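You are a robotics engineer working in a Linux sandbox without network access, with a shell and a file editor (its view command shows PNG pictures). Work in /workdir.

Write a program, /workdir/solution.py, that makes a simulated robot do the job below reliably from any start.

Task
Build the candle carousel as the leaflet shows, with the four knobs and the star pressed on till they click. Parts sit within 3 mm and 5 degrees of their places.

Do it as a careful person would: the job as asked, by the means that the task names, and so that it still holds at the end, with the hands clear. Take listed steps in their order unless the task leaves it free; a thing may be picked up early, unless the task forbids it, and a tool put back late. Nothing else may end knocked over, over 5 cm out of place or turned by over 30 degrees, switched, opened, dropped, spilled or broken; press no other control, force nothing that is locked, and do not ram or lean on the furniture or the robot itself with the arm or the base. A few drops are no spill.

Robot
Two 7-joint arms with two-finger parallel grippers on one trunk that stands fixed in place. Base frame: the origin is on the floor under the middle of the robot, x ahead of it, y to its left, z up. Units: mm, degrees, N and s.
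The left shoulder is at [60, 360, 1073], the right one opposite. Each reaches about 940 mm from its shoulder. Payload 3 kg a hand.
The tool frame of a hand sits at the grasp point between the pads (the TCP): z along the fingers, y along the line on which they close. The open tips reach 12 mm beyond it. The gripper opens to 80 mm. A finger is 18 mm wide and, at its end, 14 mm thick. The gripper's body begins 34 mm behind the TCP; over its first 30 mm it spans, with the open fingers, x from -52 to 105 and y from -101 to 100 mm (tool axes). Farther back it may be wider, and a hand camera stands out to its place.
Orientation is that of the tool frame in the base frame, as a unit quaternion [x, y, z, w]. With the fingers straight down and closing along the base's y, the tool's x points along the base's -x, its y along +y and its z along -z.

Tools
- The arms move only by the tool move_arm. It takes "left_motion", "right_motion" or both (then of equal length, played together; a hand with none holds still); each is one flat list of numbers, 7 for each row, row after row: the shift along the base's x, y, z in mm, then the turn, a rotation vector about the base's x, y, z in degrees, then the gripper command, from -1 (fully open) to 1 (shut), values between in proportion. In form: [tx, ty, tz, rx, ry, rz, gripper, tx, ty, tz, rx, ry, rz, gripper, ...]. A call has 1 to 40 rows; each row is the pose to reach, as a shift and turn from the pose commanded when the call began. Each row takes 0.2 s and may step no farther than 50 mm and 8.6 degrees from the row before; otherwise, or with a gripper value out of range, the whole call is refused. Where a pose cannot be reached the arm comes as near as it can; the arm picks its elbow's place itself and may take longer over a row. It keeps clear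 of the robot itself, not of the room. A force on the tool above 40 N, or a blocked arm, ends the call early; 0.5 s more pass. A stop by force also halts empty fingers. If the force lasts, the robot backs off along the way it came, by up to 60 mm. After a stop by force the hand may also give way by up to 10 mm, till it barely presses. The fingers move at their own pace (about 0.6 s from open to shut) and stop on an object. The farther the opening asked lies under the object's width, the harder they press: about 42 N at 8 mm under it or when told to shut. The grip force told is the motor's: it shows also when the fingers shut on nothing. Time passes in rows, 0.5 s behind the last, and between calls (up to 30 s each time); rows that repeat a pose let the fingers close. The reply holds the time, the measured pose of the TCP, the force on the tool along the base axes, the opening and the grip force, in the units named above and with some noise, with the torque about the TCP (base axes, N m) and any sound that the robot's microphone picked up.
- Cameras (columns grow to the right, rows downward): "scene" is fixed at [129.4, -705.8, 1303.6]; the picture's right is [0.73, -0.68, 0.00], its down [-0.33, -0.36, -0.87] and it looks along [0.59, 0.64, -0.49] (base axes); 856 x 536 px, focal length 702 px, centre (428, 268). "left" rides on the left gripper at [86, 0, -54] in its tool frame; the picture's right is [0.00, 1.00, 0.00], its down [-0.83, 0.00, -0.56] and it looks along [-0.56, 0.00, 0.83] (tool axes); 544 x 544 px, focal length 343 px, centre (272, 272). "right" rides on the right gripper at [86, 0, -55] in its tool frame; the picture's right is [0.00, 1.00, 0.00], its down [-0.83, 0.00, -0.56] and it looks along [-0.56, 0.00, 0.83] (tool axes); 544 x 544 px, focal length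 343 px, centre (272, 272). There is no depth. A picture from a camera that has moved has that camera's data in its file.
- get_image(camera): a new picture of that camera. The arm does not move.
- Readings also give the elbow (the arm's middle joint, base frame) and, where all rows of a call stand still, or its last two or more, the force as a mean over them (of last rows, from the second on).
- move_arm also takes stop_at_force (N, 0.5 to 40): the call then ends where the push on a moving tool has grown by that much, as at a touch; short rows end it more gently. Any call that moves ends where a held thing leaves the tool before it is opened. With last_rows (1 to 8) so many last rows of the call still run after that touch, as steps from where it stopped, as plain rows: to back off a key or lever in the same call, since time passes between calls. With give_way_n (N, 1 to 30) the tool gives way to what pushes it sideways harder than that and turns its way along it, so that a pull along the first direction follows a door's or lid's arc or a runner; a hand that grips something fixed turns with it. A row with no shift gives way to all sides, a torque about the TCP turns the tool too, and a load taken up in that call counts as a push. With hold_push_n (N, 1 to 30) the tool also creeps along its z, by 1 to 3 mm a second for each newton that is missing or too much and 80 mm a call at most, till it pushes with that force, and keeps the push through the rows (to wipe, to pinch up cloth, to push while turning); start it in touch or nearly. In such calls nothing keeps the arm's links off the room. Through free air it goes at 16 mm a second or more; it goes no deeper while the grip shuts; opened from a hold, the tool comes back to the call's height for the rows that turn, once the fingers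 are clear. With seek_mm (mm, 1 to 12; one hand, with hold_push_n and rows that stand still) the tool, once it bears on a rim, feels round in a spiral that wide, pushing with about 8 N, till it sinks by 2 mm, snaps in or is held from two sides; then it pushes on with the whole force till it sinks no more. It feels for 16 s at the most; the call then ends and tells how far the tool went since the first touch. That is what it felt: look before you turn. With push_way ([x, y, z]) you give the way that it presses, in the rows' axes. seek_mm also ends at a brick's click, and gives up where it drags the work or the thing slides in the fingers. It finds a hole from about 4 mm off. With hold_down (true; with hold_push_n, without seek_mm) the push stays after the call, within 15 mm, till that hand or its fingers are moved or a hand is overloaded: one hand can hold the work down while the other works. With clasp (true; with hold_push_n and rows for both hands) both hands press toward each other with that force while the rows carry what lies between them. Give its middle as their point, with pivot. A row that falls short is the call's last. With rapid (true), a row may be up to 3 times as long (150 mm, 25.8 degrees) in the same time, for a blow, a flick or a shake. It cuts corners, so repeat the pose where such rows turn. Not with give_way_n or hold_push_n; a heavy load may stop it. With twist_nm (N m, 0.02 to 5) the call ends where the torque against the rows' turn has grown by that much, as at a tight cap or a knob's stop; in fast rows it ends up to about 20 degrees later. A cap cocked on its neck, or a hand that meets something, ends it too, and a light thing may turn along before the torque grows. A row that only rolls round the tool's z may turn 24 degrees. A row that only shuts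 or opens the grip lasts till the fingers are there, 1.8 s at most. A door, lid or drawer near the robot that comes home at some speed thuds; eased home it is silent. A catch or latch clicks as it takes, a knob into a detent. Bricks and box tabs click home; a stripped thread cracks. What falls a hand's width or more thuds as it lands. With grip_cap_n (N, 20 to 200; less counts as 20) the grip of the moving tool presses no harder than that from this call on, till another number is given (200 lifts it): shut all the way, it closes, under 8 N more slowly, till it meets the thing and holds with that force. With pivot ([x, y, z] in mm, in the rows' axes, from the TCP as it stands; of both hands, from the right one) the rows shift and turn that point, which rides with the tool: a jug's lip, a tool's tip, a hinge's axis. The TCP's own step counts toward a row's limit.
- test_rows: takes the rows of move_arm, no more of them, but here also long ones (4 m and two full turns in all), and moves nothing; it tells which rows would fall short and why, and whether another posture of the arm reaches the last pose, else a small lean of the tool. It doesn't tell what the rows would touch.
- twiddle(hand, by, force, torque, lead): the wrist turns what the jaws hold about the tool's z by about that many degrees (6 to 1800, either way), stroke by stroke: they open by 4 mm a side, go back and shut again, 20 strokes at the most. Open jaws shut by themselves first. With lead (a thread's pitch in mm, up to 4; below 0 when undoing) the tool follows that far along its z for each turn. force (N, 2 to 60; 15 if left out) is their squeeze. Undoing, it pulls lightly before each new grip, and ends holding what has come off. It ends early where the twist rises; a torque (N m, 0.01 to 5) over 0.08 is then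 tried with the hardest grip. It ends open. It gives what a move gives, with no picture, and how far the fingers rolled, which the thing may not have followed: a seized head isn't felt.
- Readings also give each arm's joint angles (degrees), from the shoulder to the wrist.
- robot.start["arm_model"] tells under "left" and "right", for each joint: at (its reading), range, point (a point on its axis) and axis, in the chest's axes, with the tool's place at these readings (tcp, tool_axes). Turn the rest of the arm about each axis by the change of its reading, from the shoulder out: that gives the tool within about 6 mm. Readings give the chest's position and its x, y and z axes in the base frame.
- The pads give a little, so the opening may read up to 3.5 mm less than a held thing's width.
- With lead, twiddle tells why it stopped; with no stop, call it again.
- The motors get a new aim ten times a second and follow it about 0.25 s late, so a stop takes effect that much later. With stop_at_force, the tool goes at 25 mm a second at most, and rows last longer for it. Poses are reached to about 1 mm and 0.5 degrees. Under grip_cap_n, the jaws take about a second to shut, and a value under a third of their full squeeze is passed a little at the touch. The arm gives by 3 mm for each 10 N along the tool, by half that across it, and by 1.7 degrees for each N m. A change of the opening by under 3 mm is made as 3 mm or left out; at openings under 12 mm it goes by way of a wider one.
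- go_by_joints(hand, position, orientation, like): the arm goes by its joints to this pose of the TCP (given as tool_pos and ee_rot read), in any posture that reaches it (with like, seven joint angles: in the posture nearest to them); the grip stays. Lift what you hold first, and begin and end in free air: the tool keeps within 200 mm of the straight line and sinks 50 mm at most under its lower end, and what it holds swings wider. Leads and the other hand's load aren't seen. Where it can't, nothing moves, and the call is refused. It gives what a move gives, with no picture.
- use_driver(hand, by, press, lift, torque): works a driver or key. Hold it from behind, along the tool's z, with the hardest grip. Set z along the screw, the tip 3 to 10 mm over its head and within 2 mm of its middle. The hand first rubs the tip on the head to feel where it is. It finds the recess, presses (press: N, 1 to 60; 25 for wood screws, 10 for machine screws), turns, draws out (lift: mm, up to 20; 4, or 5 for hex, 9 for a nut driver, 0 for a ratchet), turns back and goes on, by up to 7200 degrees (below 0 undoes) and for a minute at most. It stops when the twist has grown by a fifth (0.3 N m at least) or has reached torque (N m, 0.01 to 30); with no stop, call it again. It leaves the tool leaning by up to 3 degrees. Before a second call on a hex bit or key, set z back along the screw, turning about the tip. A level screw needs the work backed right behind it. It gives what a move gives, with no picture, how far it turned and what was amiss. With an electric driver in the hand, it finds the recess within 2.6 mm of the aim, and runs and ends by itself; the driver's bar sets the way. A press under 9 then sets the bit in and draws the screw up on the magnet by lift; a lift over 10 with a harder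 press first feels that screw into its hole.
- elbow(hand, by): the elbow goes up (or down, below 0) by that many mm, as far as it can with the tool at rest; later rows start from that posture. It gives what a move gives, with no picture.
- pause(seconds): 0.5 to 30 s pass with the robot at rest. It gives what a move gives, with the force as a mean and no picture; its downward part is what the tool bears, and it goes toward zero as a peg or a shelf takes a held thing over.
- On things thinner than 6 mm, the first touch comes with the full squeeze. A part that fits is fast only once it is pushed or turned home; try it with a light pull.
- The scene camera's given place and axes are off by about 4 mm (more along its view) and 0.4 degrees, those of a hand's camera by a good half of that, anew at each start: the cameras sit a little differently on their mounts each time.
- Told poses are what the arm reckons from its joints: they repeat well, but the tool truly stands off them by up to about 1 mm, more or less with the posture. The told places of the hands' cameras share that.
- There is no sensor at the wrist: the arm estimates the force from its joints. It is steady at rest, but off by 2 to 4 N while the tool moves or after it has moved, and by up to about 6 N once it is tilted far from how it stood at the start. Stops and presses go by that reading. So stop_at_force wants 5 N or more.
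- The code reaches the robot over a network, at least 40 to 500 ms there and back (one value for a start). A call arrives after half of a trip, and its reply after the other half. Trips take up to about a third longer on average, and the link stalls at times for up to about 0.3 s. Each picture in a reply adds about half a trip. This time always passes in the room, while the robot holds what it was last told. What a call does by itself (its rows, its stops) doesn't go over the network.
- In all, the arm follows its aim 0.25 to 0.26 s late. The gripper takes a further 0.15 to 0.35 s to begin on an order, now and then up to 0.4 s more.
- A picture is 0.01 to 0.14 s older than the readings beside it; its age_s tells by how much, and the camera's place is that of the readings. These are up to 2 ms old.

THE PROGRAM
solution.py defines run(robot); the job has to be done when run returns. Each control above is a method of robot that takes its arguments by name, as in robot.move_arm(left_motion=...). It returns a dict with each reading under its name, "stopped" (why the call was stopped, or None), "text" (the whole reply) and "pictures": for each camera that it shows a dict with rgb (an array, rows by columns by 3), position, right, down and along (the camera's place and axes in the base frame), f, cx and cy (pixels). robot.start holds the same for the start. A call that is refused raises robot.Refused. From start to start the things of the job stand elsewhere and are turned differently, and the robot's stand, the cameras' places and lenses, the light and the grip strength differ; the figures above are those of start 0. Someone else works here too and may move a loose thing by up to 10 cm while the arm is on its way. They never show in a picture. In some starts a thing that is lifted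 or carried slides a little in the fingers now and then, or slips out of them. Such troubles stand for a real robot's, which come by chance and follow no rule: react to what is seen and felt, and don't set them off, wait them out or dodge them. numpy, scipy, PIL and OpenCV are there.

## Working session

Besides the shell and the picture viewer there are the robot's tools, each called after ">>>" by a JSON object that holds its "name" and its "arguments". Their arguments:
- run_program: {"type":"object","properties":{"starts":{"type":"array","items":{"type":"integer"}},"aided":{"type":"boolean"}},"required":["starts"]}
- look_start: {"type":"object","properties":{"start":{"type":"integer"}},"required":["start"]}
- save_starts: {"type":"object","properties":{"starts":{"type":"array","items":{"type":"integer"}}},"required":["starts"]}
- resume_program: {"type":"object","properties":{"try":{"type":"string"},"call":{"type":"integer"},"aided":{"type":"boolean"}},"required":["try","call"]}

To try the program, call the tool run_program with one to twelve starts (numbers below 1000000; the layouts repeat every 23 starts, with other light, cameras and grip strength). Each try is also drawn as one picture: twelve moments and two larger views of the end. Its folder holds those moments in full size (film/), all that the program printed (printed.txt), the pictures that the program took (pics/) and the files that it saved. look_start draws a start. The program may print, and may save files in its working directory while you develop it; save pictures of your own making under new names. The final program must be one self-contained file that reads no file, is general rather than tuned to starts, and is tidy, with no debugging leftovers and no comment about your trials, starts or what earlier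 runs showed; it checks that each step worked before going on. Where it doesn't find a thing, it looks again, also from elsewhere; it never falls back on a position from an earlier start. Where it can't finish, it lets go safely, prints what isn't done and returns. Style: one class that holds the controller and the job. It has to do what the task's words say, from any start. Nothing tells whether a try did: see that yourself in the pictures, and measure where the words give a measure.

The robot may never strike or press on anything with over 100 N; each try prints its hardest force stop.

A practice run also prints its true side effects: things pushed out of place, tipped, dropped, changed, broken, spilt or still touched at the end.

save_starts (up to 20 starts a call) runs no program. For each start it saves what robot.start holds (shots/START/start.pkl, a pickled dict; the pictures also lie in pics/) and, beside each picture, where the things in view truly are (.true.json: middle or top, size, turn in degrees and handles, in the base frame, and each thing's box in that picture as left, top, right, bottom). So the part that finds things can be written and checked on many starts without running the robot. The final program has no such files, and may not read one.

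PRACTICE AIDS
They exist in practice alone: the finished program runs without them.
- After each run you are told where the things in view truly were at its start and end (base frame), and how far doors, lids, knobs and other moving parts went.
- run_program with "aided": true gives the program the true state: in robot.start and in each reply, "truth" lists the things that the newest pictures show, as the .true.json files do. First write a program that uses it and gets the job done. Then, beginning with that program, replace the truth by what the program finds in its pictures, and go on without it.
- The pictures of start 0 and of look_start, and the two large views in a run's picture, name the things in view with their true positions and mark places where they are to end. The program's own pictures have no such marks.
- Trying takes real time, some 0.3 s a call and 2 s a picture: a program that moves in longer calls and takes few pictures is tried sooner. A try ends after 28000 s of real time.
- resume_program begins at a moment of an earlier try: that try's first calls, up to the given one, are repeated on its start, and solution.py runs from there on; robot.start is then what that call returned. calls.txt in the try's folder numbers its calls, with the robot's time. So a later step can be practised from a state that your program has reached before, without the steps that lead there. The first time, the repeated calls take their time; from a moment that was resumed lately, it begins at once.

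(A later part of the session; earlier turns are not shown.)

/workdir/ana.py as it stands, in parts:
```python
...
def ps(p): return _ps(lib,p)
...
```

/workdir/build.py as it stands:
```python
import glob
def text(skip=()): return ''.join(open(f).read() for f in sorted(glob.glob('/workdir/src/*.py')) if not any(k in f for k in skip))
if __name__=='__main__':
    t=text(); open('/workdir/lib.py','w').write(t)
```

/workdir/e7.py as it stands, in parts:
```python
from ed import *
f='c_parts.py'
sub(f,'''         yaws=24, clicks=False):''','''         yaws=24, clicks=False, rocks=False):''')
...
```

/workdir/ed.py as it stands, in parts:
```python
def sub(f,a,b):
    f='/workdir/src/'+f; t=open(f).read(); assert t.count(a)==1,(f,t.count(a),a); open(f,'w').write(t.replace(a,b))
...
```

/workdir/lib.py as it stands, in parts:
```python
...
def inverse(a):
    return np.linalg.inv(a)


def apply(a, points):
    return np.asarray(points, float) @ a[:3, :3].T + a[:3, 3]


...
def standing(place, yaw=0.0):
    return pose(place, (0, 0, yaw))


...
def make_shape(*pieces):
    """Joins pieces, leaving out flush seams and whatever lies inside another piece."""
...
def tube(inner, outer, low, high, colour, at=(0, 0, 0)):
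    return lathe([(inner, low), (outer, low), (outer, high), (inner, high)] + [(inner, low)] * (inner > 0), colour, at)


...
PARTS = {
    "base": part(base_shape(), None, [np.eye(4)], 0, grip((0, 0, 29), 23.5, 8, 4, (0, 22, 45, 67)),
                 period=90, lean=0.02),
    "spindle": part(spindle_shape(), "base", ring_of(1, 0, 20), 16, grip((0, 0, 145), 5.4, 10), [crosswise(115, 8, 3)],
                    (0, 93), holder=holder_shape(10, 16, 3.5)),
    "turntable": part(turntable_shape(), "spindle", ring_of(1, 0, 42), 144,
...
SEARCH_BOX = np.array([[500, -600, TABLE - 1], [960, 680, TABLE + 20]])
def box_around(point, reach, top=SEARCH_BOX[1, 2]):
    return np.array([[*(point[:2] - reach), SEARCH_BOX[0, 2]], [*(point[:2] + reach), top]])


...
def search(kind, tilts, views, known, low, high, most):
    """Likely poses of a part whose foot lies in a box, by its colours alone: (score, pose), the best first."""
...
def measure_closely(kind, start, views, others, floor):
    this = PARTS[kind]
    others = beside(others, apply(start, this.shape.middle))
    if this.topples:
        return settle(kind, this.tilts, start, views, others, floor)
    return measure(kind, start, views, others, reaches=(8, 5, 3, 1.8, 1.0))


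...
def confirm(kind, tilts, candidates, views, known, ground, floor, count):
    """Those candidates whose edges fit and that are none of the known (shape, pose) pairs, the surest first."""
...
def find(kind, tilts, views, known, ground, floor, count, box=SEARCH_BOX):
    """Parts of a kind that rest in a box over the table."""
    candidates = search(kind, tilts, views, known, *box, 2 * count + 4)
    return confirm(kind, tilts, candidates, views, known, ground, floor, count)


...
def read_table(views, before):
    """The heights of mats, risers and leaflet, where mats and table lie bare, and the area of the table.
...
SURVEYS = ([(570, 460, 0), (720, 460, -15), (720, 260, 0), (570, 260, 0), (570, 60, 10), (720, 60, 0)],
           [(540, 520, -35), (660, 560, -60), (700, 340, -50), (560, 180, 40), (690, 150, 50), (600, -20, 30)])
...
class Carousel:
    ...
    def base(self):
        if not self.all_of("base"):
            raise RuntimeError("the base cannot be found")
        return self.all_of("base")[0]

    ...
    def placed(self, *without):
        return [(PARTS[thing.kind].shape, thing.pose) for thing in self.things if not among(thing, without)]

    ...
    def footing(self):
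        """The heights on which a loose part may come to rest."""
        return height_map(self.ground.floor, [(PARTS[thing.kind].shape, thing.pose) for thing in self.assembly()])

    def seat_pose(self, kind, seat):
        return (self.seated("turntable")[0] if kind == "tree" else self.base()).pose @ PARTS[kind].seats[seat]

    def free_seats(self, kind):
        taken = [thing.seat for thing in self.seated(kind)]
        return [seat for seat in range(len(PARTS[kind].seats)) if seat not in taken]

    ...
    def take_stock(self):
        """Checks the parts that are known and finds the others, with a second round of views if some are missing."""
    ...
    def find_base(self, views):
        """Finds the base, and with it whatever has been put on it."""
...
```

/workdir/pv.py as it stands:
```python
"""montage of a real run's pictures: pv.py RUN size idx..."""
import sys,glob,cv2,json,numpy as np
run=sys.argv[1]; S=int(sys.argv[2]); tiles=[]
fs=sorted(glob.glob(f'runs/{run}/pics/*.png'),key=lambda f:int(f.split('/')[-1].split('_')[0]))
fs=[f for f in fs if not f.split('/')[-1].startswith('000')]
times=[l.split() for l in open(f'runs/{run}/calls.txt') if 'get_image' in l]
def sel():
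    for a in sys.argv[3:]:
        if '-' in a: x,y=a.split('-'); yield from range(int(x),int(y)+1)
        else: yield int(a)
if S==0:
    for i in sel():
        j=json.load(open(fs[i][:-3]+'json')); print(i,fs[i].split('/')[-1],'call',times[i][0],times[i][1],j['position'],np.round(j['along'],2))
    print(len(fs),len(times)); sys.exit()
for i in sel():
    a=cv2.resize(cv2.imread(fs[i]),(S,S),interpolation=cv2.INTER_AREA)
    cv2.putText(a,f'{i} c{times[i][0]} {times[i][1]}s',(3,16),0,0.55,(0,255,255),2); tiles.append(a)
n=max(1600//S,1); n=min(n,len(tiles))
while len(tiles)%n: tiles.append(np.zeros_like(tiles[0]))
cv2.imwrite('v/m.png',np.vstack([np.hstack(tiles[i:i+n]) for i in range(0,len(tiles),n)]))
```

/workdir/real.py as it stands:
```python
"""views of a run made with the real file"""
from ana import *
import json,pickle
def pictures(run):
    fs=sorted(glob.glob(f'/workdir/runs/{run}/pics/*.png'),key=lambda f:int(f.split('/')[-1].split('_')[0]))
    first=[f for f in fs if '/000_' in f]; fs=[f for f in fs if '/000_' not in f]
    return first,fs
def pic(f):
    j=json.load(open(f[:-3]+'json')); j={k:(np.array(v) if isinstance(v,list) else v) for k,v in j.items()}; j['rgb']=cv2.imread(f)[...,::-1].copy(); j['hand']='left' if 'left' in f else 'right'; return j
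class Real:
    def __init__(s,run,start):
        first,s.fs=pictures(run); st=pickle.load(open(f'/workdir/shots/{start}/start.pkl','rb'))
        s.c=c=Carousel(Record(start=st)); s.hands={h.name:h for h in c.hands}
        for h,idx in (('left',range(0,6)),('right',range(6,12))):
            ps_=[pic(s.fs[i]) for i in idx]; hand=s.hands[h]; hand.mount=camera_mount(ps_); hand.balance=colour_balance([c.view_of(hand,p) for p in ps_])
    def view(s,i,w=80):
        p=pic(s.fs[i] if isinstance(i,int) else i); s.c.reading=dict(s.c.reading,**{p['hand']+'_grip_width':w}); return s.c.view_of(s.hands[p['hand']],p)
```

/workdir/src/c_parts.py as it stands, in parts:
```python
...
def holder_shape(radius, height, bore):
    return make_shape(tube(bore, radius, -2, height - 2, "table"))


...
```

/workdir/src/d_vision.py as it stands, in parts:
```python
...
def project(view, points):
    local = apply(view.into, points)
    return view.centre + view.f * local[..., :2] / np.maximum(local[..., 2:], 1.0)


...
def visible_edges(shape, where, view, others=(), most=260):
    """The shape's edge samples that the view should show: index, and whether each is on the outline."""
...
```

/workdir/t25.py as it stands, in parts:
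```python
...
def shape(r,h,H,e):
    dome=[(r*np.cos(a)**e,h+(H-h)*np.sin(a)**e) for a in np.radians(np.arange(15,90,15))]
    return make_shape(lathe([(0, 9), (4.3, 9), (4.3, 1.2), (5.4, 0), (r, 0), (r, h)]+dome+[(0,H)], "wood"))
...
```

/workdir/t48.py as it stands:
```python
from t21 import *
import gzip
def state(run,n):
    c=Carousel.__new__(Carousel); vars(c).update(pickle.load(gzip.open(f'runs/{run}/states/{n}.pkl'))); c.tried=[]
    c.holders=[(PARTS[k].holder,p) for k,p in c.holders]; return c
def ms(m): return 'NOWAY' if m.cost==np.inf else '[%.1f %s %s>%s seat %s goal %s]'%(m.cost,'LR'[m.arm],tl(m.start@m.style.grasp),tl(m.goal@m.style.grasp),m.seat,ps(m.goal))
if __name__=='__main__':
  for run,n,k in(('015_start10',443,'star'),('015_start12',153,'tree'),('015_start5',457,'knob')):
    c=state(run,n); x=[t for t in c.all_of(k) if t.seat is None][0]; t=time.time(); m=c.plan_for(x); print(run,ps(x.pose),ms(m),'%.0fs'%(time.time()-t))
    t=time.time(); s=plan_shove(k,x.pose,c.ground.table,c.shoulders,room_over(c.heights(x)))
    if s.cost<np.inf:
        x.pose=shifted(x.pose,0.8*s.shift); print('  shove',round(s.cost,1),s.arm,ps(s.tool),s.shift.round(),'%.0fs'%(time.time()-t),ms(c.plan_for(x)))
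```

```bash
cd /workdir && cat > t96.py <<'E'
import glob,re
for f in sorted(glob.glob('runs/0[1-5]*/log.txt')):
    L=open(f).read().split('\n')
    for i,l in enumerate(L):
        m=re.search(r'> pick knob\((\S+) (\S+) (\S+) \| t(\S+) .*move\[(\S+) arm(\d) seat(\w+) open(\d+) pick\(.*?\| t(\S+) .*put\(.*? (\S+) \| t(\S+) ',l)
        if m and float(m[4])>45:
            nxt=[x.strip()[:60] for x in L[i+1:i+90] if x.strip().startswith(('!!','< check_seat','= knob','> advance','< let_go'))]
            out=[]; adv=0
            for x in nxt:
                if x.startswith('> advance'):
                    adv+=1
                    if adv>1 or m[7]!='None': break
                else: out.append(re.sub(r'\(.*\| (t\S+).*',r' \1',x))
            print(f[5:-8],'at',m[1],m[2],'t',m[4],'cost',m[5],'seat',m[7],'tilt %d>%d z%s'%(180-float(m[9]),180-float(m[11]),m[10]),out[:3])
E
python t96.py; cat t84.py | head -60
```

```text
011_start5 at 561.0 -215.9 t 178.7 cost 10.0 seat None tilt 34>54 z764.9 ['< let_go  t90.1', '= knob t87.5', "!! advance: RuntimeError('the knob slipped out of the hand')"]
011_start5 at 621.1 -175.1 t 87.5 cost 3.1 seat 3 tilt 45>42 z895.0 ["!! advance: RuntimeError('the knob slipped out of the hand')"]
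014_start6 at 584.0 -366.1 t 89.7 cost 4.7 seat 3 tilt 34>55 z888.0 ['< let_go  t0.0', '< check_seat True']
015_start5 at 560.9 -216.1 t 179.0 cost 13.6 seat None tilt 31>59 z764.7 ['< let_go  t90.4', '= knob t87.5', "!! pick: RuntimeError('the knob has been moved')"]
015_start5 at 608.6 -141.0 t 87.5 cost 4.8 seat 3 tilt 10>77 z888.2 ["!! pick: RuntimeError('the knob has been moved')", "!! advance: RuntimeError('the knob has been moved')"]
015_start9 at 531.0 -307.4 t 85.1 cost 3.6 seat 1 tilt 45>40 z888.6 ['< let_go  t0.8', '< check_seat True']
021_start27 at 644.3 -371.2 t 85.0 cost 3.7 seat 3 tilt 45>40 z888.6 ["!! insert: RuntimeError('the knob does not go on')", "!! seat_part: RuntimeError('the knob does not go on')", "!! advance: RuntimeError('the knob does not go on')"]
021_start27 at 643.7 -367.9 t 87.5 cost 3.3 seat 3 tilt 18>69 z889.7 ['< let_go  t0.4', '< check_seat True']
021_start34 at 562.9 -142.7 t 84.4 cost 3.5 seat 2 tilt 45>39 z888.7 ['< let_go  t0.7', '< check_seat True']
021_start37 at 680.0 -523.6 t 87.8 cost 3.7 seat 2 tilt 45>42 z888.3 ["!! insert: RuntimeError('the knob does not go on')", "!! seat_part: RuntimeError('the knob does not go on')", "!! advance: RuntimeError('the knob does not go on')"]
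021_start37 at 691.3 -525.3 t 81.8 cost 3.1 seat 2 tilt 45>36 z889.7 ["!! insert: RuntimeError('the knob does not go on')", "!! seat_part: RuntimeError('the knob does not go on')", "!! advance: RuntimeError('the knob does not go on')"]
021_start37 at 692.6 -525.3 t 82.7 cost 3.4 seat 2 tilt 10>72 z889.5 ["!! insert: RuntimeError('the knob has turned in the hand')", "!! seat_part: RuntimeError('the knob has turned in the hand'", "!! advance: RuntimeError('the knob has turned in the hand')"]
021_start37 at 692.6 -524.6 t 90.1 cost 4.1 seat 2 tilt 10>80 z888.6 ['< let_go  t0.8', '< check_seat True']
022_start27 at 644.2 -371.1 t 85.1 cost 4.4 seat 3 tilt 30>55 z888.6 ['< let_go  t0.5', '< check_seat True']
022_start34 at 562.0 -142.3 t 89.4 cost 11.0 seat None tilt 0>0 z754.5 ['< let_go  t89.9', '= knob t87.4', '< let_go  t0.3']
022_start34 at 552.2 -241.3 t 87.4 cost 4.5 seat 2 tilt 30>57 z888.3 ['< let_go  t0.3', '< check_seat True']
022_start40 at 651.5 -472.7 t 88.3 cost 4.7 seat 2 tilt 18>70 z888.2 ['< let_go  t0.4', '< check_seat True']
022_start40 at 795.5 -89.3 t 89.3 cost 10.4 seat None tilt 0>0 z765.0 ['< let_go  t89.8', '= knob t86.0', '< let_go  t0.1']
022_start40 at 621.6 -210.6 t 86.0 cost 4.6 seat 3 tilt 30>56 z888.5 ['< let_go  t0.1', '< check_seat True']
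036_start50 at 644.3 -371.1 t 90.0 cost 5.2 seat 3 tilt 34>56 z888.0 ['< let_go  t0.6', '< check_seat True']
036_start51 at 561.2 -215.1 t 180.0 cost 14.5 seat None tilt 34>56 z764.5 ['< let_go  t90.0', '= knob t90.0', '< let_go  t0.6']
036_start51 at 603.5 -130.6 t 90.0 cost 5.2 seat 3 tilt 11>80 z888.0 ['< let_go  t0.6', '< check_seat True']
036_start57 at 562.2 -143.0 t 90.0 cost 9.0 seat 2 tilt 45>45 z888.0 ['< let_go  t0.2', '< check_seat True']
036_start58 at 652.7 -131.6 t 85.5 cost 11.3 seat None tilt 32>27 z756.7 ['< let_go  t90.1', '= knob t90.0', '< let_go  t0.8']
036_start58 at 573.6 -219.0 t 90.0 cost 3.5 seat 3 tilt 10>80 z888.0 ['< let_go  t0.8', '< check_seat True']
036_start63 at 796.2 -89.1 t 90.0 cost 12.2 seat None tilt 0>0 z765.0 ['< let_go  t90.0', '= knob t90.0', '< let_go  t0.7']
036_start63 at 621.8 -209.1 t 90.0 cost 4.8 seat 3 tilt 30>60 z888.0 ['< let_go  t0.7', '< check_seat True']
047_start111 at 666.9 -22.0 t 90.0 cost 7.6 seat None tilt 10>10 z762.8 ['< let_go  t89.9', '= knob t90.0', '< let_go  t1.0']
047_start111 at 606.2 -124.2 t 90.0 cost 3.4 seat 3 tilt 10>80 z888.0 ['< let_go  t1.0', '< check_seat True']
047_start42 at 666.9 -22.2 t 90.0 cost 7.7 seat None tilt 0>0 z761.3 ['< let_go  t89.9', '= knob t90.0', '< let_go  t0.5']
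047_start42 at 611.3 -124.8 t 90.0 cost 4.0 seat 3 tilt 10>80 z888.0 ['< let_go  t0.5', '< check_seat True']
047_start74 at 561.3 -213.9 t 180.0 cost 16.3 seat None tilt 34>56 z764.5 ['< let_go  t89.9', '= knob t97.0', '< let_go  t0.0']
047_start74 at 611.9 -214.0 t 97.0 cost 6.8 seat 3 tilt 45>52 z886.7 ['< let_go  t0.0', '< check_seat True']
047_start80 at 561.9 -142.5 t 90.0 cost 8.8 seat 2 tilt 45>45 z888.0 ['< let_go  t0.2', '< check_seat True']
055_start104 at 652.0 -132.3 t 86.3 cost 11.8 seat None tilt 32>28 z760.5 ['< let_go  t90.4', '= knob t90.0', '< let_go  t0.6']
055_start104 at 570.5 -217.1 t 90.0 cost 4.1 seat 3 tilt 10>80 z888.0 ['< let_go  t0.6', '< check_seat True']
055_start106 at 679.7 -523.6 t 90.0 cost 5.9 seat 2 tilt 30>60 z888.0 ['< let_go  t0.5', '< check_seat True']
055_start134 at 666.6 -21.8 t 90.0 cost 8.8 seat 3 tilt 10>80 z888.0 ["!! insert: RuntimeError('the knob has turned in the hand')", "!! seat_part: RuntimeError('the knob has turned in the hand'", "!! advance: RuntimeError('the knob has turned in the hand')"]
055_start134 at 666.4 -21.1 t 90.0 cost 8.3 seat None tilt 10>10 z762.8 ['< let_go  t89.9', '= knob t90.0', '< let_go  t0.1']
055_start134 at 613.3 -123.8 t 90.0 cost 4.1 seat 3 tilt 10>80 z889.1 ['< let_go  t0.1', '< check_seat True']
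055_start98 at 583.6 -365.3 t 90.0 cost 5.2 seat 3 tilt 10>80 z888.0 ['< let_go  t0.7', '< check_seat True']
# synthetic layouts: re-drop star, a tree, two knobs at random; dry run of the planner
from t48 import *
RUNS=list({int(r.split('start')[1])%23:os.path.basename(r) for r in sorted(glob.glob('runs/01[45]_*')+glob.glob('runs/02[12]_*'))}.values())
import functools
@functools.lru_cache(2)
def stock(run):
    f=open(f'/workdir/runs/{run}/views.pkl','rb')
    while True:
        r=pickle.load(f)
        if r[0]=='stock': return r[1:]
def scene(seed):
    rng=np.random.default_rng(seed); run=RUNS[seed%len(RUNS)]; c=offline(*stock(run)); c.early_moves=0; c.base_in_reach=True
    for x in c.things:
        if PARTS[x.kind].topples: x.pose=rested(x.kind,x.pose,c.ground.floor)
    by=c.base().pose[1,3]; inland=depth_in(c.ground.table)
    for x in c.all_of('star')+c.all_of('tree')[:1]+c.all_of('knob')[:2]:
        sh=PARTS[x.kind].shape; top=c.heights(x); tilt=PARTS[x.kind].tilts[1 if x.kind!='knob' else 2]
        for k in range(300):
            p=np.array([rng.uniform(560,890),by+(rng.uniform(-470,-110) if x.kind=='knob' else rng.uniform(110,470)),0]); p[2]=c.ground.floor[cells(p)]
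            w=standing(p,rng.uniform(0,360))@resting(sh,tilt,rng.choice([-8.7,8.7]) if x.kind=='star' else 0); pts=apply(w,sh.skin)
            if p[2]<750 and (top[cells(pts)]<pts[:,2]+0.5).all() and inland[cells(p)]>20 and top[cells(pts[pts[:,2]<p[2]+1.5])].min()>p[2]-1: x.pose=w; break
    return c,run,rng
def dry(seed):
    c,run,rng=scene(seed); log=[]; t0=time.time()
    def move_on(x,later=None):
        if not PARTS[x.kind].topples:
            x.seat=c.free_seats(x.kind)[0]; x.pose=c.seat_pose(x.kind,x.seat); c.tried=[]; return True
        m=c.plan_for(x,later)
        if m.cost==np.inf:
            s=plan_shove(x.kind,x.pose,c.ground.table,c.shoulders,room_over(c.heights(x),c.tried))
            if s.cost==np.inf: log.append(f'NOWAY({x.kind} {ps(x.pose)})'); return False
            c.tried.append(s.tool); x.pose=shifted(x.pose,0.8*s.shift); x.pose=shifted(x.pose,sinking(PARTS[x.kind].shape,x.pose,c.ground.floor)[0]*UP); log.append(f'SH({x.kind})'); return True
        if m.seat is None or m.cost>9: log.append('%s%s:%.0f%s'%('E-' if later else '',x.kind,m.cost,'' if m.seat is not None else '>t%d'%angle(m.goal[:3,2],UP)))
        c.tried=[] if m.seat is not None else c.tried+[m.start@m.style.grasp,m.goal@m.style.grasp]
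        x.pose,x.seat=m.goal,m.seat
        if m.seat is None and m.goal[2,2]>0.7: x.pose=standing((*m.goal[:2,3],c.ground.floor[cells(m.goal[:3,3])]),heading(m.goal[:3,0]))
        elif m.seat is None: x.pose=shifted(x.pose,sinking(PARTS[x.kind].shape,x.pose,c.ground.floor)[0]*UP); x.pose=rested(x.kind,x.pose,c.ground.floor)
        if m.seat is None:
            mid=apply(x.pose,PARTS[x.kind].shape.middle); x.pose=standing(mid+rng.normal(0,1.5,3)*(1,1,0),rng.normal(0,3))@pose(-mid)@x.pose
        return True
    c.move_on=move_on; c.inspect=lambda x:None; pf=c.plan_for
    c.plan_for=lambda x,later=None: pf(x,later) if PARTS[x.kind].topples else Record(cost=0)
    goal=c.working_place(); c.clear_lane(goal); c.base().pose=pose(goal,c.base().pose[:3,:3]); tries=np.zeros(30)
    try:
        while c.unfinished() and tries[len(c.assembly())]<12: tries[len(c.assembly())]+=1; c.next_step(False)
    except RuntimeError as e: pass
    return '%d %s %.0fs %s %s'%(seed,run,time.time()-t0,'FAIL '+c.unfinished()[0] if c.unfinished() else 'ok',' '.join(log))
if __name__=='__main__':
    for s in eval(sys.argv[1]): print(dry(s),flush=True)
```

```bash
cd /workdir && cat > t97.py <<'E'
from real import *
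R=Real('057_start132',132); c=R.c; K=PARTS['knob']; hand=R.hands['right']
v=R.view(130,18); T=v.tool
def held(cx,cz): 
    p=standing((0,0,0)); p[:3,3]=apply(T,(cx,0,cz))-11*UP; return p
ims=[]
for cx,cz in((3.0,7.3),(-8.2,17.2)):
    r=fit(K.shape,held(cx,cz),[v],(0.8,0.8,1,0.3,0.3,0.01),(),(3,2,1.0)); print(r.share,r.seen,r.score,apply(inverse(T)@r.pose,(0,0,11)))
    im=cv2.resize(v.rgb[300:480,182:362],(720,720),interpolation=cv2.INTER_CUBIC)
    e=visible_edges(K.shape,r.pose,v)
    for q in project(v,apply(r.pose,K.shape.point[e.index])): cv2.circle(im,(int((q[0]-182+.5)*4),int((q[1]-300+.5)*4)),1,(0,255,255),-1)
    ims.append(im)
cv2.imwrite('v/m.png',np.hstack(ims)[...,::-1])
E
python t97.py; cat > t98.py <<'E'
import glob,re
for f in sorted(glob.glob('runs/0[2-5]*/log.txt')):
    L=open(f).read().split('\n'); cur=None
    for i,l in enumerate(L):
        m=re.search(r'> pick (\w+)\((\S+) (\S+) (\S+) \| t(\S+) .*move\[(\S+) arm(\d) seat(\w+) open(\d+) pick\(.*?\| t(\S+) .*put\(.*? (\S+) \| t(\S+) ',l)
        if m:
            if cur and (cur[0] or cur[2]): print(*cur[1])
            ly=m[1]=='knob' and float(m[5])>45 and m[8]!='None'
            cur=[ly,[f[5:-8],m[1],'LY' if ly else '','t%d'%(180-float(m[12]))],False]
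        if cur and cur[1][1]=='knob':
            m=re.search(r'fit measure_held (\S+) .* d\[(.*)\]',l)
            if m: cur[1].append(m[1]+' d'+str([float(x) for x in m[2].split()]))
            m=re.search(r'< let_go \(\S+ \S+ (\S+)',l)
            if m:
                cur[1].append('z%.1f'%(float(m[1])-877)); cur[2]=cur[2] or (float(m[1])>850 and abs(float(m[1])-877)>2)
            if l.startswith('!! insert'): cur[1].append(l[25:60])
E
python t98.py
```

```text
0.535380521066516 174.3148438482551 41.03031877463066 [ 2.90397109 -0.11980721  7.43875953]
0.5746267531504973 172.77709664537227 47.449213070488256 [-7.9759932  -0.58867084 16.97485638]
021_start27 knob LY t40 0.54/160 d[1.1, 0.1, -1.2] 0.51/161 d[0.4, 0.0, -1.1] 0.44/194 d[1.4, 0.1, 1.4] 0.51/158 d[-0.1, -0.0, -0.2] the knob does not go on') 0.61/246 d[-0.2, -2.2, -0.2] z-129.0
021_start27 knob LY t69 0.73/158 d[0.4, -0.0, -1.2] z0.9
021_start34 knob LY t39 0.51/246 d[1.9, 2.3, 3.1] z1.8
021_start37 knob  t10 0.63/177 d[2.0, 1.9, 4.1] z-2.3
021_start37 knob LY t42 0.50/164 d[0.7, 0.7, 3.7] 0.50/259 d[2.0, 1.8, 1.0] 0.55/255 d[1.2, 1.1, 1.3] 0.55/256 d[1.4, 1.3, 1.1] the knob does not go on') 0.63/266 d[-0.1, 0.8, 0.9] z-128.0
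021_start37 knob LY t36 0.39/262 d[0.4, 1.6, -0.9] 0.45/255 d[0.7, 2.7, 1.1] 0.47/198 d[-0.1, -0.2, -0.0] 0.41/257 d[-0.1, -0.2, 0.0] the knob does not go on') 0.70/203 d[0.2, -0.4, 0.8] z-126.4
021_start37 knob LY t72 0.19/296 d[1.4, 4.6, 6.0] the knob has turned in the hand') 0.51/357 d[1.2, -2.7, 2.2] z-127.7
021_start37 knob LY t80 0.71/164 d[0.0, 0.1, 0.5] z2.4
021_start39 knob  t10 0.63/169 d[-0.6, 0.8, -1.2] z-3.7
021_start45 knob  t0 0.49/175 d[-1.2, -0.0, 4.7] z-2.3
022_start27 knob LY t55 0.76/162 d[2.3, -0.4, -0.7] z3.1
022_start34 knob LY t57 0.68/166 d[-0.6, 2.7, 1.0] z2.9
022_start40 knob LY t70 0.80/152 d[1.9, -1.9, -0.8] z2.3
022_start40 knob LY t56 0.74/150 d[-0.1, 1.4, -0.7] z2.2
022_start45 knob  t0 0.50/170 d[-2.4, -0.1, -1.8] z-2.7
036_start50 knob LY t56 0.88/150 d[0.4, -0.0, 0.2] z3.5
036_start51 knob LY t80 0.68/153 d[0.3, 0.2, 2.1] z3.2
036_start57 knob LY t45 0.42/202 d[-0.2, -0.6, -1.7] z3.7
036_start58 knob LY t80 0.70/167 d[1.1, 1.9, -0.1] z3.1
036_start63 knob LY t60 0.65/177 d[-0.0, -1.0, 0.3] z3.2
037_start54 knob  t10 0.77/162 d[0.9, 2.8, -0.6] z-2.9
037_start54 knob  t0 0.78/155 d[0.1, 0.2, 4.6] z-2.1
037_start61 knob  t10 0.59/169 d[0.1, 0.1, 4.8] z-2.3
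037_start61 knob  t0 0.59/168 d[-0.0, -2.1, -1.2] z-2.6
037_start61 knob  t25 0.77/182 d[3.2, 2.0, -0.3] z-2.2
037_start64 knob  t0 0.49/175 d[0.3, -0.4, -0.7] z-2.9
047_start111 knob LY t80 0.76/155 d[0.5, 2.3, -0.2] z2.5
047_start42 knob LY t80 0.79/152 d[0.3, 2.6, 3.9] z2.2
047_start74 knob LY t52 0.51/153 d[0.9, -0.0, 2.5] z4.7
047_start80 knob LY t45 0.55/161 d[0.0, -0.3, 1.6] z1.4
055_start104 knob LY t80 0.71/168 d[0.6, 1.1, 0.2] z3.2
055_start106 knob  t10 0.72/157 d[-1.9, -2.2, 5.1] z-2.7
055_start106 knob LY t60 0.83/166 d[0.5, 0.1, 0.5] z3.2
055_start134 knob  t0 0.59/175 d[0.0, -2.7, -2.4] z-3.9
055_start134 knob LY t80 0.20/337 d[0.0, -0.7, -1.0] the knob has turned in the hand') 0.66/365 d[0.1, -3.6, 3.5] z-128.0
055_start134 knob LY t80 0.68/152 d[1.8, 1.7, -1.2] z2.9
055_start94 knob  t0 0.65/158 d[-0.0, -0.0, -1.1] z-3.2
055_start94 knob  t0 0.62/158 d[-0.0, 0.1, 3.9] z-3.1
055_start94 knob  t0 0.68/159 d[1.2, 0.7, -0.7] z-3.3
055_start98 knob  t0 0.69/168 d[-0.0, -1.9, 5.1] z-2.3
055_start98 knob LY t80 0.64/157 d[-0.1, -1.7, 5.3] z2.3
```

View /workdir/v/m.png

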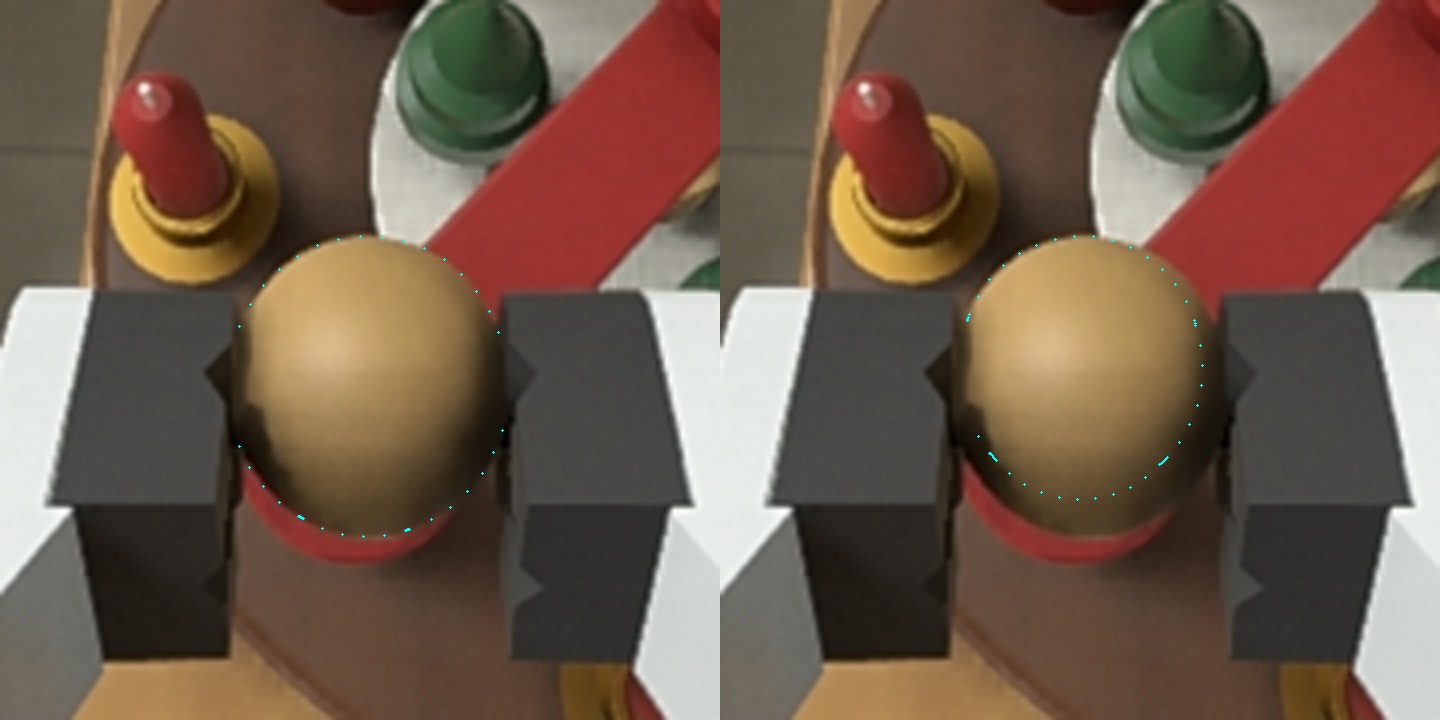

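```bash
cd /workdir
cat > t99.py <<'E'
from real import *
import lib
def setup(run,start,later,knobs):
    R=Real(run,start); c=R.c; seq=[list(range(12))]
    c.survey=lambda st:[R.view(i) for i in seq[0]]; lib.SURVEYS=lib.SURVEYS[:1]
    c.take_stock()
    views=[R.view(i) for i in later]
    c.things=[t for t in c.things if t.kind in('base','fan','star')]; c.find_base(views)
    for k in ('spindle','turntable','tree','candle','pillar','brace'):
        for s in c.free_seats(k): c.things.append(Record(kind=k,pose=c.seat_pose(k,s),seat=s))
    for s in sorted(range(4),key=lambda s:-c.seat_pose('knob',s)[0,3])[:knobs]: c.things.append(Record(kind='knob',pose=c.seat_pose('knob',s),seat=s))
    c.ground=read_table(views,c.ground)
    return R,c,views
if __name__=='__main__':
  R,c,views=setup('057_start130',130,range(140,152),2)
  pickle.dump(([(t.kind,t.pose,t.seat) for t in c.things],c.ground,[([k for k in PARTS if PARTS[k].holder is s][0],p) for s,p in c.holders]),open('v/s130.pkl','wb'))
  print(ps(c.base().pose),[ps(p) for s,p in c.holders])
  K=PARTS['knob']
  for name,vs in(('A',views),('B',[R.view(i) for i in range(154,166)])):
   for known in (c.placed(),c.placed()+c.holders):
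    cand=search('knob',K.tilts,vs,known,*SEARCH_BOX,12); print(name,[(round(float(s),2),apply(w,K.shape.middle).round().tolist()) for s,w in cand])
    for r in confirm('knob',K.tilts,cand,vs,known,c.ground,c.footing(),4): print('    ',ps(r.pose),'%.2f %.2f'%(r.share,r.trust))
E
python t99.py
```

```text
(639.3 108.0 739.7 | t0.0 az-118 yaw-2.2) ['(828.7 285.8 751.6 | t0.0 az0 yaw0.0)', '(792.6 -119.8 751.0 | t0.0 az0 yaw0.0)', '(790.2 -64.9 750.7 | t0.0 az0 yaw0.0)', '(850.8 -117.3 751.1 | t0.0 az0 yaw0.0)', '(848.8 -62.0 750.7 | t0.0 az0 yaw0.0)', '(698.3 -145.1 749.8 | t0.0 az0 yaw0.0)', '(704.8 -277.2 750.1 | t0.0 az0 yaw0.0)', '(695.5 -79.3 748.8 | t0.0 az0 yaw0.0)', '(701.9 -211.2 750.3 | t0.0 az0 yaw0.0)']
A [(0.62, [809.0, 450.0, 767.0]), (0.61, [575.0, -99.0, 752.0]), (0.61, [806.0, 588.0, 758.0]), (0.57, [836.0, 543.0, 753.0]), (0.54, [821.0, 462.0, 755.0]), (0.53, [818.0, 537.0, 764.0]), (0.53, [878.0, 567.0, 767.0]), (0.52, [851.0, -60.0, 756.0]), (0.5, [791.0, -123.0, 755.0]), (0.5, [821.0, 489.0, 770.0]), (0.5, [770.0, 15.0, 755.0]), (0.46, [788.0, 579.0, 770.0])]
     (810.9 445.5 759.1 | t60.5 az89 yaw-178.3) 0.46 1.08
     (577.4 -103.0 742.1 | t24.4 az127 yaw167.9) 0.42 1.03
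     (826.9 542.7 759.7 | t129.0 az-161 yaw-27.3) 0.46 1.00
     (848.4 -61.4 750.4 | t13.5 az-45 yaw40.4) 0.48 0.99
     (809.0 604.2 749.0 | t88.2 az-75 yaw14.7) 0.37 0.98
     (831.9 546.0 755.9 | t127.8 az-77 yaw26.5) 0.36 0.93
     (791.1 -119.5 750.0 | t14.5 az-22 yaw78.9) 0.41 0.92
     (824.1 503.8 775.0 | t144.4 az-126 yaw-38.4) 0.34 0.84
     (776.5 17.6 741.4 | t22.2 az-166 yaw-45.1) 0.33 0.81
     (885.8 558.5 759.0 | t57.5 az141 yaw-126.6) 0.36 0.69
A [(0.62, [809.0, 450.0, 767.0]), (0.61, [575.0, -99.0, 752.0]), (0.61, [806.0, 588.0, 758.0]), (0.57, [836.0, 543.0, 753.0]), (0.54, [821.0, 462.0, 755.0]), (0.53, [818.0, 537.0, 764.0]), (0.53, [878.0, 567.0, 767.0]), (0.52, [851.0, -60.0, 756.0]), (0.5, [791.0, -123.0, 755.0]), (0.5, [821.0, 489.0, 770.0]), (0.5, [770.0, 15.0, 755.0]), (0.46, [788.0, 579.0, 770.0])]
     (810.9 445.5 759.1 | t60.5 az89 yaw-178.3) 0.46 1.08
     (577.4 -103.0 742.1 | t24.4 az127 yaw167.9) 0.42 1.03
     (826.9 542.7 759.7 | t129.0 az-161 yaw-27.3) 0.46 1.00
     (809.0 604.2 749.0 | t88.2 az-75 yaw14.7) 0.37 0.98
     (831.9 546.0 755.9 | t127.8 az-77 yaw26.5) 0.36 0.93
     (824.1 503.8 775.0 | t144.4 az-126 yaw-38.4) 0.34 0.84
     (776.5 17.6 741.4 | t22.2 az-166 yaw-45.1) 0.33 0.81
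     (885.8 558.5 759.0 | t57.5 az141 yaw-126.6) 0.36 0.69
B [(0.63, [806.0, 450.0, 771.0]), (0.6, [806.0, 588.0, 758.0]), (0.6, [572.0, -99.0, 756.0]), (0.56, [836.0, 543.0, 753.0]), (0.55, [821.0, 540.0, 759.0]), (0.53, [878.0, 567.0, 764.0]), (0.51, [821.0, 462.0, 755.0]), (0.51, [770.0, 15.0, 755.0]), (0.5, [848.0, -60.0, 759.0]), (0.5, [791.0, -123.0, 755.0]), (0.49, [821.0, 489.0, 770.0]), (0.49, [896.0, 528.0, 767.0])]
     (810.0 445.3 759.7 | t59.7 az87 yaw-179.7) 0.47 1.10
     (579.2 -100.5 741.5 | t23.8 az166 yaw-84.0) 0.44 1.02
     (808.6 601.5 749.1 | t74.1 az-82 yaw7.5) 0.42 1.02
     (848.5 -61.9 750.2 | t12.0 az-22 yaw79.1) 0.48 0.98
     (790.9 -119.2 750.4 | t14.7 az-37 yaw41.2) 0.42 0.92
     (834.5 548.8 754.2 | t131.6 az-84 yaw24.8) 0.39 0.91
     (772.4 16.4 741.2 | t1.6 az38 yaw-0.0) 0.36 0.87
     (823.5 504.5 775.1 | t143.6 az-121 yaw-36.9) 0.34 0.84
     (873.0 568.5 760.2 | t67.1 az-47 yaw42.9) 0.35 0.68
     (899.8 535.9 759.2 | t86.5 az-82 yaw8.2) 0.36 0.64
B [(0.63, [806.0, 450.0, 771.0]), (0.6, [806.0, 588.0, 758.0]), (0.6, [572.0, -99.0, 756.0]), (0.56, [836.0, 543.0, 753.0]), (0.55, [821.0, 540.0, 759.0]), (0.53, [878.0, 567.0, 764.0]), (0.51, [821.0, 462.0, 755.0]), (0.51, [770.0, 15.0, 755.0]), (0.5, [848.0, -60.0, 759.0]), (0.5, [791.0, -123.0, 755.0]), (0.49, [821.0, 489.0, 770.0]), (0.49, [896.0, 528.0, 767.0])]
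     (810.0 445.3 759.7 | t59.7 az87 yaw-179.7) 0.47 1.10
     (579.2 -100.5 741.5 | t23.8 az166 yaw-84.0) 0.44 1.02
     (808.6 601.5 749.1 | t74.1 az-82 yaw7.5) 0.42 1.02
     (834.5 548.8 754.2 | t131.6 az-84 yaw24.8) 0.39 0.91
     (772.4 16.4 741.2 | t1.6 az38 yaw-0.0) 0.36 0.87
     (823.5 504.5 775.1 | t143.6 az-121 yaw-36.9) 0.34 0.84
     (873.0 568.5 760.2 | t67.1 az-47 yaw42.9) 0.35 0.68
     (899.8 535.9 759.2 | t86.5 az-82 yaw8.2) 0.36 0.64
```

```bash
cd /workdir && python - <<'E'
from ed import sub
sub('c_parts.py','''make_shape(tube(bore, radius, -2, height - 2, "table"))''','''make_shape(tube(bore, radius, -2, height - 2, "wood"))''')
E
python build.py; sed -i "s/c.things=\[t for t in c.things if t.kind in('base','fan','star')\]; c.find_base(views)/rest=[t for t in c.things if t.kind in('fan','star')]; c.things=c.things[:1]; c.find_base(views); c.things+=rest/" t99.py && cat >> t99.py <<'E'
  for a,b,p in((137,138,(740,-12,750)),(166,167,(575,-100,750)),(171,172,(791,-120,758)),(171,172,(849,-62,758)),(171,172,(790,-65,758)),(152,153,(829,286,758))):
    vs=[R.view(a),R.view(b)]; p=np.array(p,float)
    f=find('knob',K.tilts,vs,c.placed(),c.ground,c.footing(),1,box_around(p,25))
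    for r in f[:1]:
        m=measure_closely('knob',r.pose,vs,c.placed(),c.footing()); print(a,ps(m.pose),'trust %.2f share %.2f/%d'%(r.trust,m.share,m.seen))
E
python t99.py
```

```text
(639.3 108.0 739.7 | t0.0 az-118 yaw-2.2) ['(828.7 285.8 751.6 | t0.0 az0 yaw0.0)', '(792.6 -119.8 751.0 | t0.0 az0 yaw0.0)', '(790.2 -64.9 750.7 | t0.0 az0 yaw0.0)', '(850.8 -117.3 751.1 | t0.0 az0 yaw0.0)', '(848.8 -62.0 750.7 | t0.0 az0 yaw0.0)', '(698.3 -145.1 749.8 | t0.0 az0 yaw0.0)', '(704.8 -277.2 750.1 | t0.0 az0 yaw0.0)', '(695.5 -79.3 748.8 | t0.0 az0 yaw0.0)', '(701.9 -211.2 750.3 | t0.0 az0 yaw0.0)']
A [(0.61, [575.0, -99.0, 752.0]), (0.52, [851.0, -60.0, 756.0]), (0.5, [791.0, -123.0, 755.0]), (0.5, [770.0, 15.0, 755.0]), (0.45, [830.0, 288.0, 759.0]), (0.44, [578.0, 360.0, 749.0]), (0.43, [533.0, 96.0, 758.0]), (0.43, [941.0, -18.0, 764.0]), (0.42, [533.0, 81.0, 758.0]), (0.42, [593.0, -183.0, 755.0]), (0.41, [527.0, 51.0, 762.0]), (0.41, [575.0, 474.0, 749.0])]
     (828.5 285.6 751.2 | t7.4 az2 yaw80.5) 0.64 1.09
     (577.4 -103.0 742.1 | t24.4 az127 yaw167.9) 0.42 1.03
     (848.4 -61.4 750.4 | t13.5 az-45 yaw40.4) 0.48 0.99
     (791.1 -119.5 750.0 | t14.5 az-22 yaw78.9) 0.41 0.92
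     (776.5 17.6 741.4 | t22.2 az-166 yaw-45.1) 0.33 0.81
     (581.5 475.0 751.1 | t109.5 az-179 yaw-75.5) 0.36 0.77
     (601.5 -183.5 753.1 | t112.3 az-178 yaw-85.7) 0.35 0.77
     (585.3 362.8 749.0 | t109.7 az-179 yaw-75.5) 0.36 0.69
     (537.6 76.3 756.5 | t23.0 az113 yaw-125.6) 0.23 0.65
A [(0.61, [575.0, -99.0, 752.0]), (0.5, [770.0, 15.0, 755.0]), (0.44, [578.0, 360.0, 749.0]), (0.43, [533.0, 96.0, 758.0]), (0.43, [941.0, -18.0, 764.0]), (0.42, [533.0, 81.0, 758.0]), (0.42, [593.0, -183.0, 755.0]), (0.41, [527.0, 51.0, 762.0]), (0.41, [575.0, 474.0, 749.0]), (0.4, [824.0, -324.0, 749.0]), (0.39, [596.0, -198.0, 749.0]), (0.38, [536.0, -435.0, 755.0])]
     (577.4 -103.0 742.1 | t24.4 az127 yaw167.9) 0.42 1.03
     (776.5 17.6 741.4 | t22.2 az-166 yaw-45.1) 0.33 0.81
     (602.7 -198.8 751.4 | t112.5 az-177 yaw-90.0) 0.39 0.78
     (581.5 475.0 751.1 | t109.5 az-179 yaw-75.5) 0.36 0.77
     (601.5 -183.5 753.1 | t112.3 az-178 yaw-85.7) 0.35 0.77
     (585.3 362.8 749.0 | t109.7 az-179 yaw-75.5) 0.36 0.69
     (531.0 -436.8 752.1 | t81.8 az13 yaw103.1) 0.31 0.69
     (537.6 76.3 756.5 | t23.0 az113 yaw-125.6) 0.23 0.65
B [(0.6, [572.0, -99.0, 756.0]), (0.51, [770.0, 15.0, 755.0]), (0.5, [848.0, -60.0, 759.0]), (0.5, [791.0, -123.0, 755.0]), (0.46, [830.0, 288.0, 759.0]), (0.44, [578.0, 363.0, 749.0]), (0.43, [941.0, -18.0, 764.0]), (0.42, [596.0, -195.0, 749.0]), (0.42, [533.0, 84.0, 758.0]), (0.4, [527.0, 54.0, 762.0]), (0.4, [533.0, 105.0, 758.0]), (0.4, [848.0, -117.0, 755.0])]
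     (828.6 285.5 751.4 | t5.4 az21 yaw130.4) 0.64 1.09
     (579.2 -100.5 741.5 | t23.8 az166 yaw-84.0) 0.44 1.02
     (848.5 -61.9 750.2 | t12.0 az-22 yaw79.1) 0.48 0.98
     (790.9 -119.2 750.4 | t14.7 az-37 yaw41.2) 0.42 0.92
     (851.7 -116.3 750.4 | t12.2 az-69 yaw1.5) 0.51 0.91
     (772.4 16.4 741.2 | t1.6 az38 yaw-0.0) 0.36 0.87
     (584.4 364.0 750.8 | t109.7 az-178 yaw-75.3) 0.37 0.79
     (599.6 -199.8 758.2 | t112.4 az-179 yaw-116.0) 0.34 0.76
     (537.5 79.0 757.3 | t20.1 az117 yaw-124.4) 0.23 0.65
B [(0.6, [572.0, -99.0, 756.0]), (0.51, [770.0, 15.0, 755.0]), (0.44, [578.0, 363.0, 749.0]), (0.43, [941.0, -18.0, 764.0]), (0.42, [596.0, -195.0, 749.0]), (0.42, [533.0, 84.0, 758.0]), (0.4, [527.0, 54.0, 762.0]), (0.4, [533.0, 105.0, 758.0]), (0.4, [824.0, -324.0, 749.0]), (0.4, [527.0, 69.0, 762.0]), (0.39, [536.0, -441.0, 749.0]), (0.39, [593.0, -180.0, 755.0])]
     (579.2 -100.5 741.5 | t23.8 az166 yaw-84.0) 0.44 1.02
     (772.4 16.4 741.2 | t1.6 az38 yaw-0.0) 0.36 0.87
     (584.4 364.0 750.8 | t109.7 az-178 yaw-75.3) 0.37 0.79
     (599.6 -199.8 758.2 | t112.4 az-179 yaw-116.0) 0.34 0.76
     (600.8 -182.8 754.0 | t111.5 az-177 yaw-96.1) 0.35 0.74
     (532.5 -440.6 747.1 | t82.3 az19 yaw108.4) 0.30 0.69
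     (537.5 79.0 757.3 | t20.1 az117 yaw-124.4) 0.23 0.65
     (534.4 69.9 755.6 | t100.0 az180 yaw-90.0) 0.28 0.61
137 (719.7 -22.8 739.9 | t0.8 az-29 yaw-119.2) trust 0.96 share 0.42/333
166 (575.8 -99.6 739.5 | t1.1 az-149 yaw-0.0) trust 1.21 share 0.56/317
171 (798.7 -119.1 752.3 | t41.0 az-179 yaw-109.3) trust 0.81 share 0.40/527
171 (855.7 -60.1 747.7 | t57.4 az-158 yaw-70.6) trust 0.75 share 0.43/305
152 (829.1 286.5 748.2 | t8.9 az-20 yaw79.6) trust 0.71 share 0.23/333
```

```bash
cd /workdir && python - <<'E'
import subprocess,re
o=subprocess.run('python pv.py 057_start132 0 148-286',shell=True,capture_output=True,text=True).stdout.split('\n')
keep=[l for l in o if (m:=re.search(r'\[\S+ \S+ (\S+)\]',l)) and float(m[1])<1000]
print(' '.join(l.split()[0] for l in keep))
subprocess.run('python pv.py 057_start132 260 '+' '.join(l.split()[0] for l in keep),shell=True)
E
```

```text
148 149 150 165 166 167 182 183 184 199 200 201 216 217 232 233 248 249 264 265 280 281 282 283 284 285 286
```

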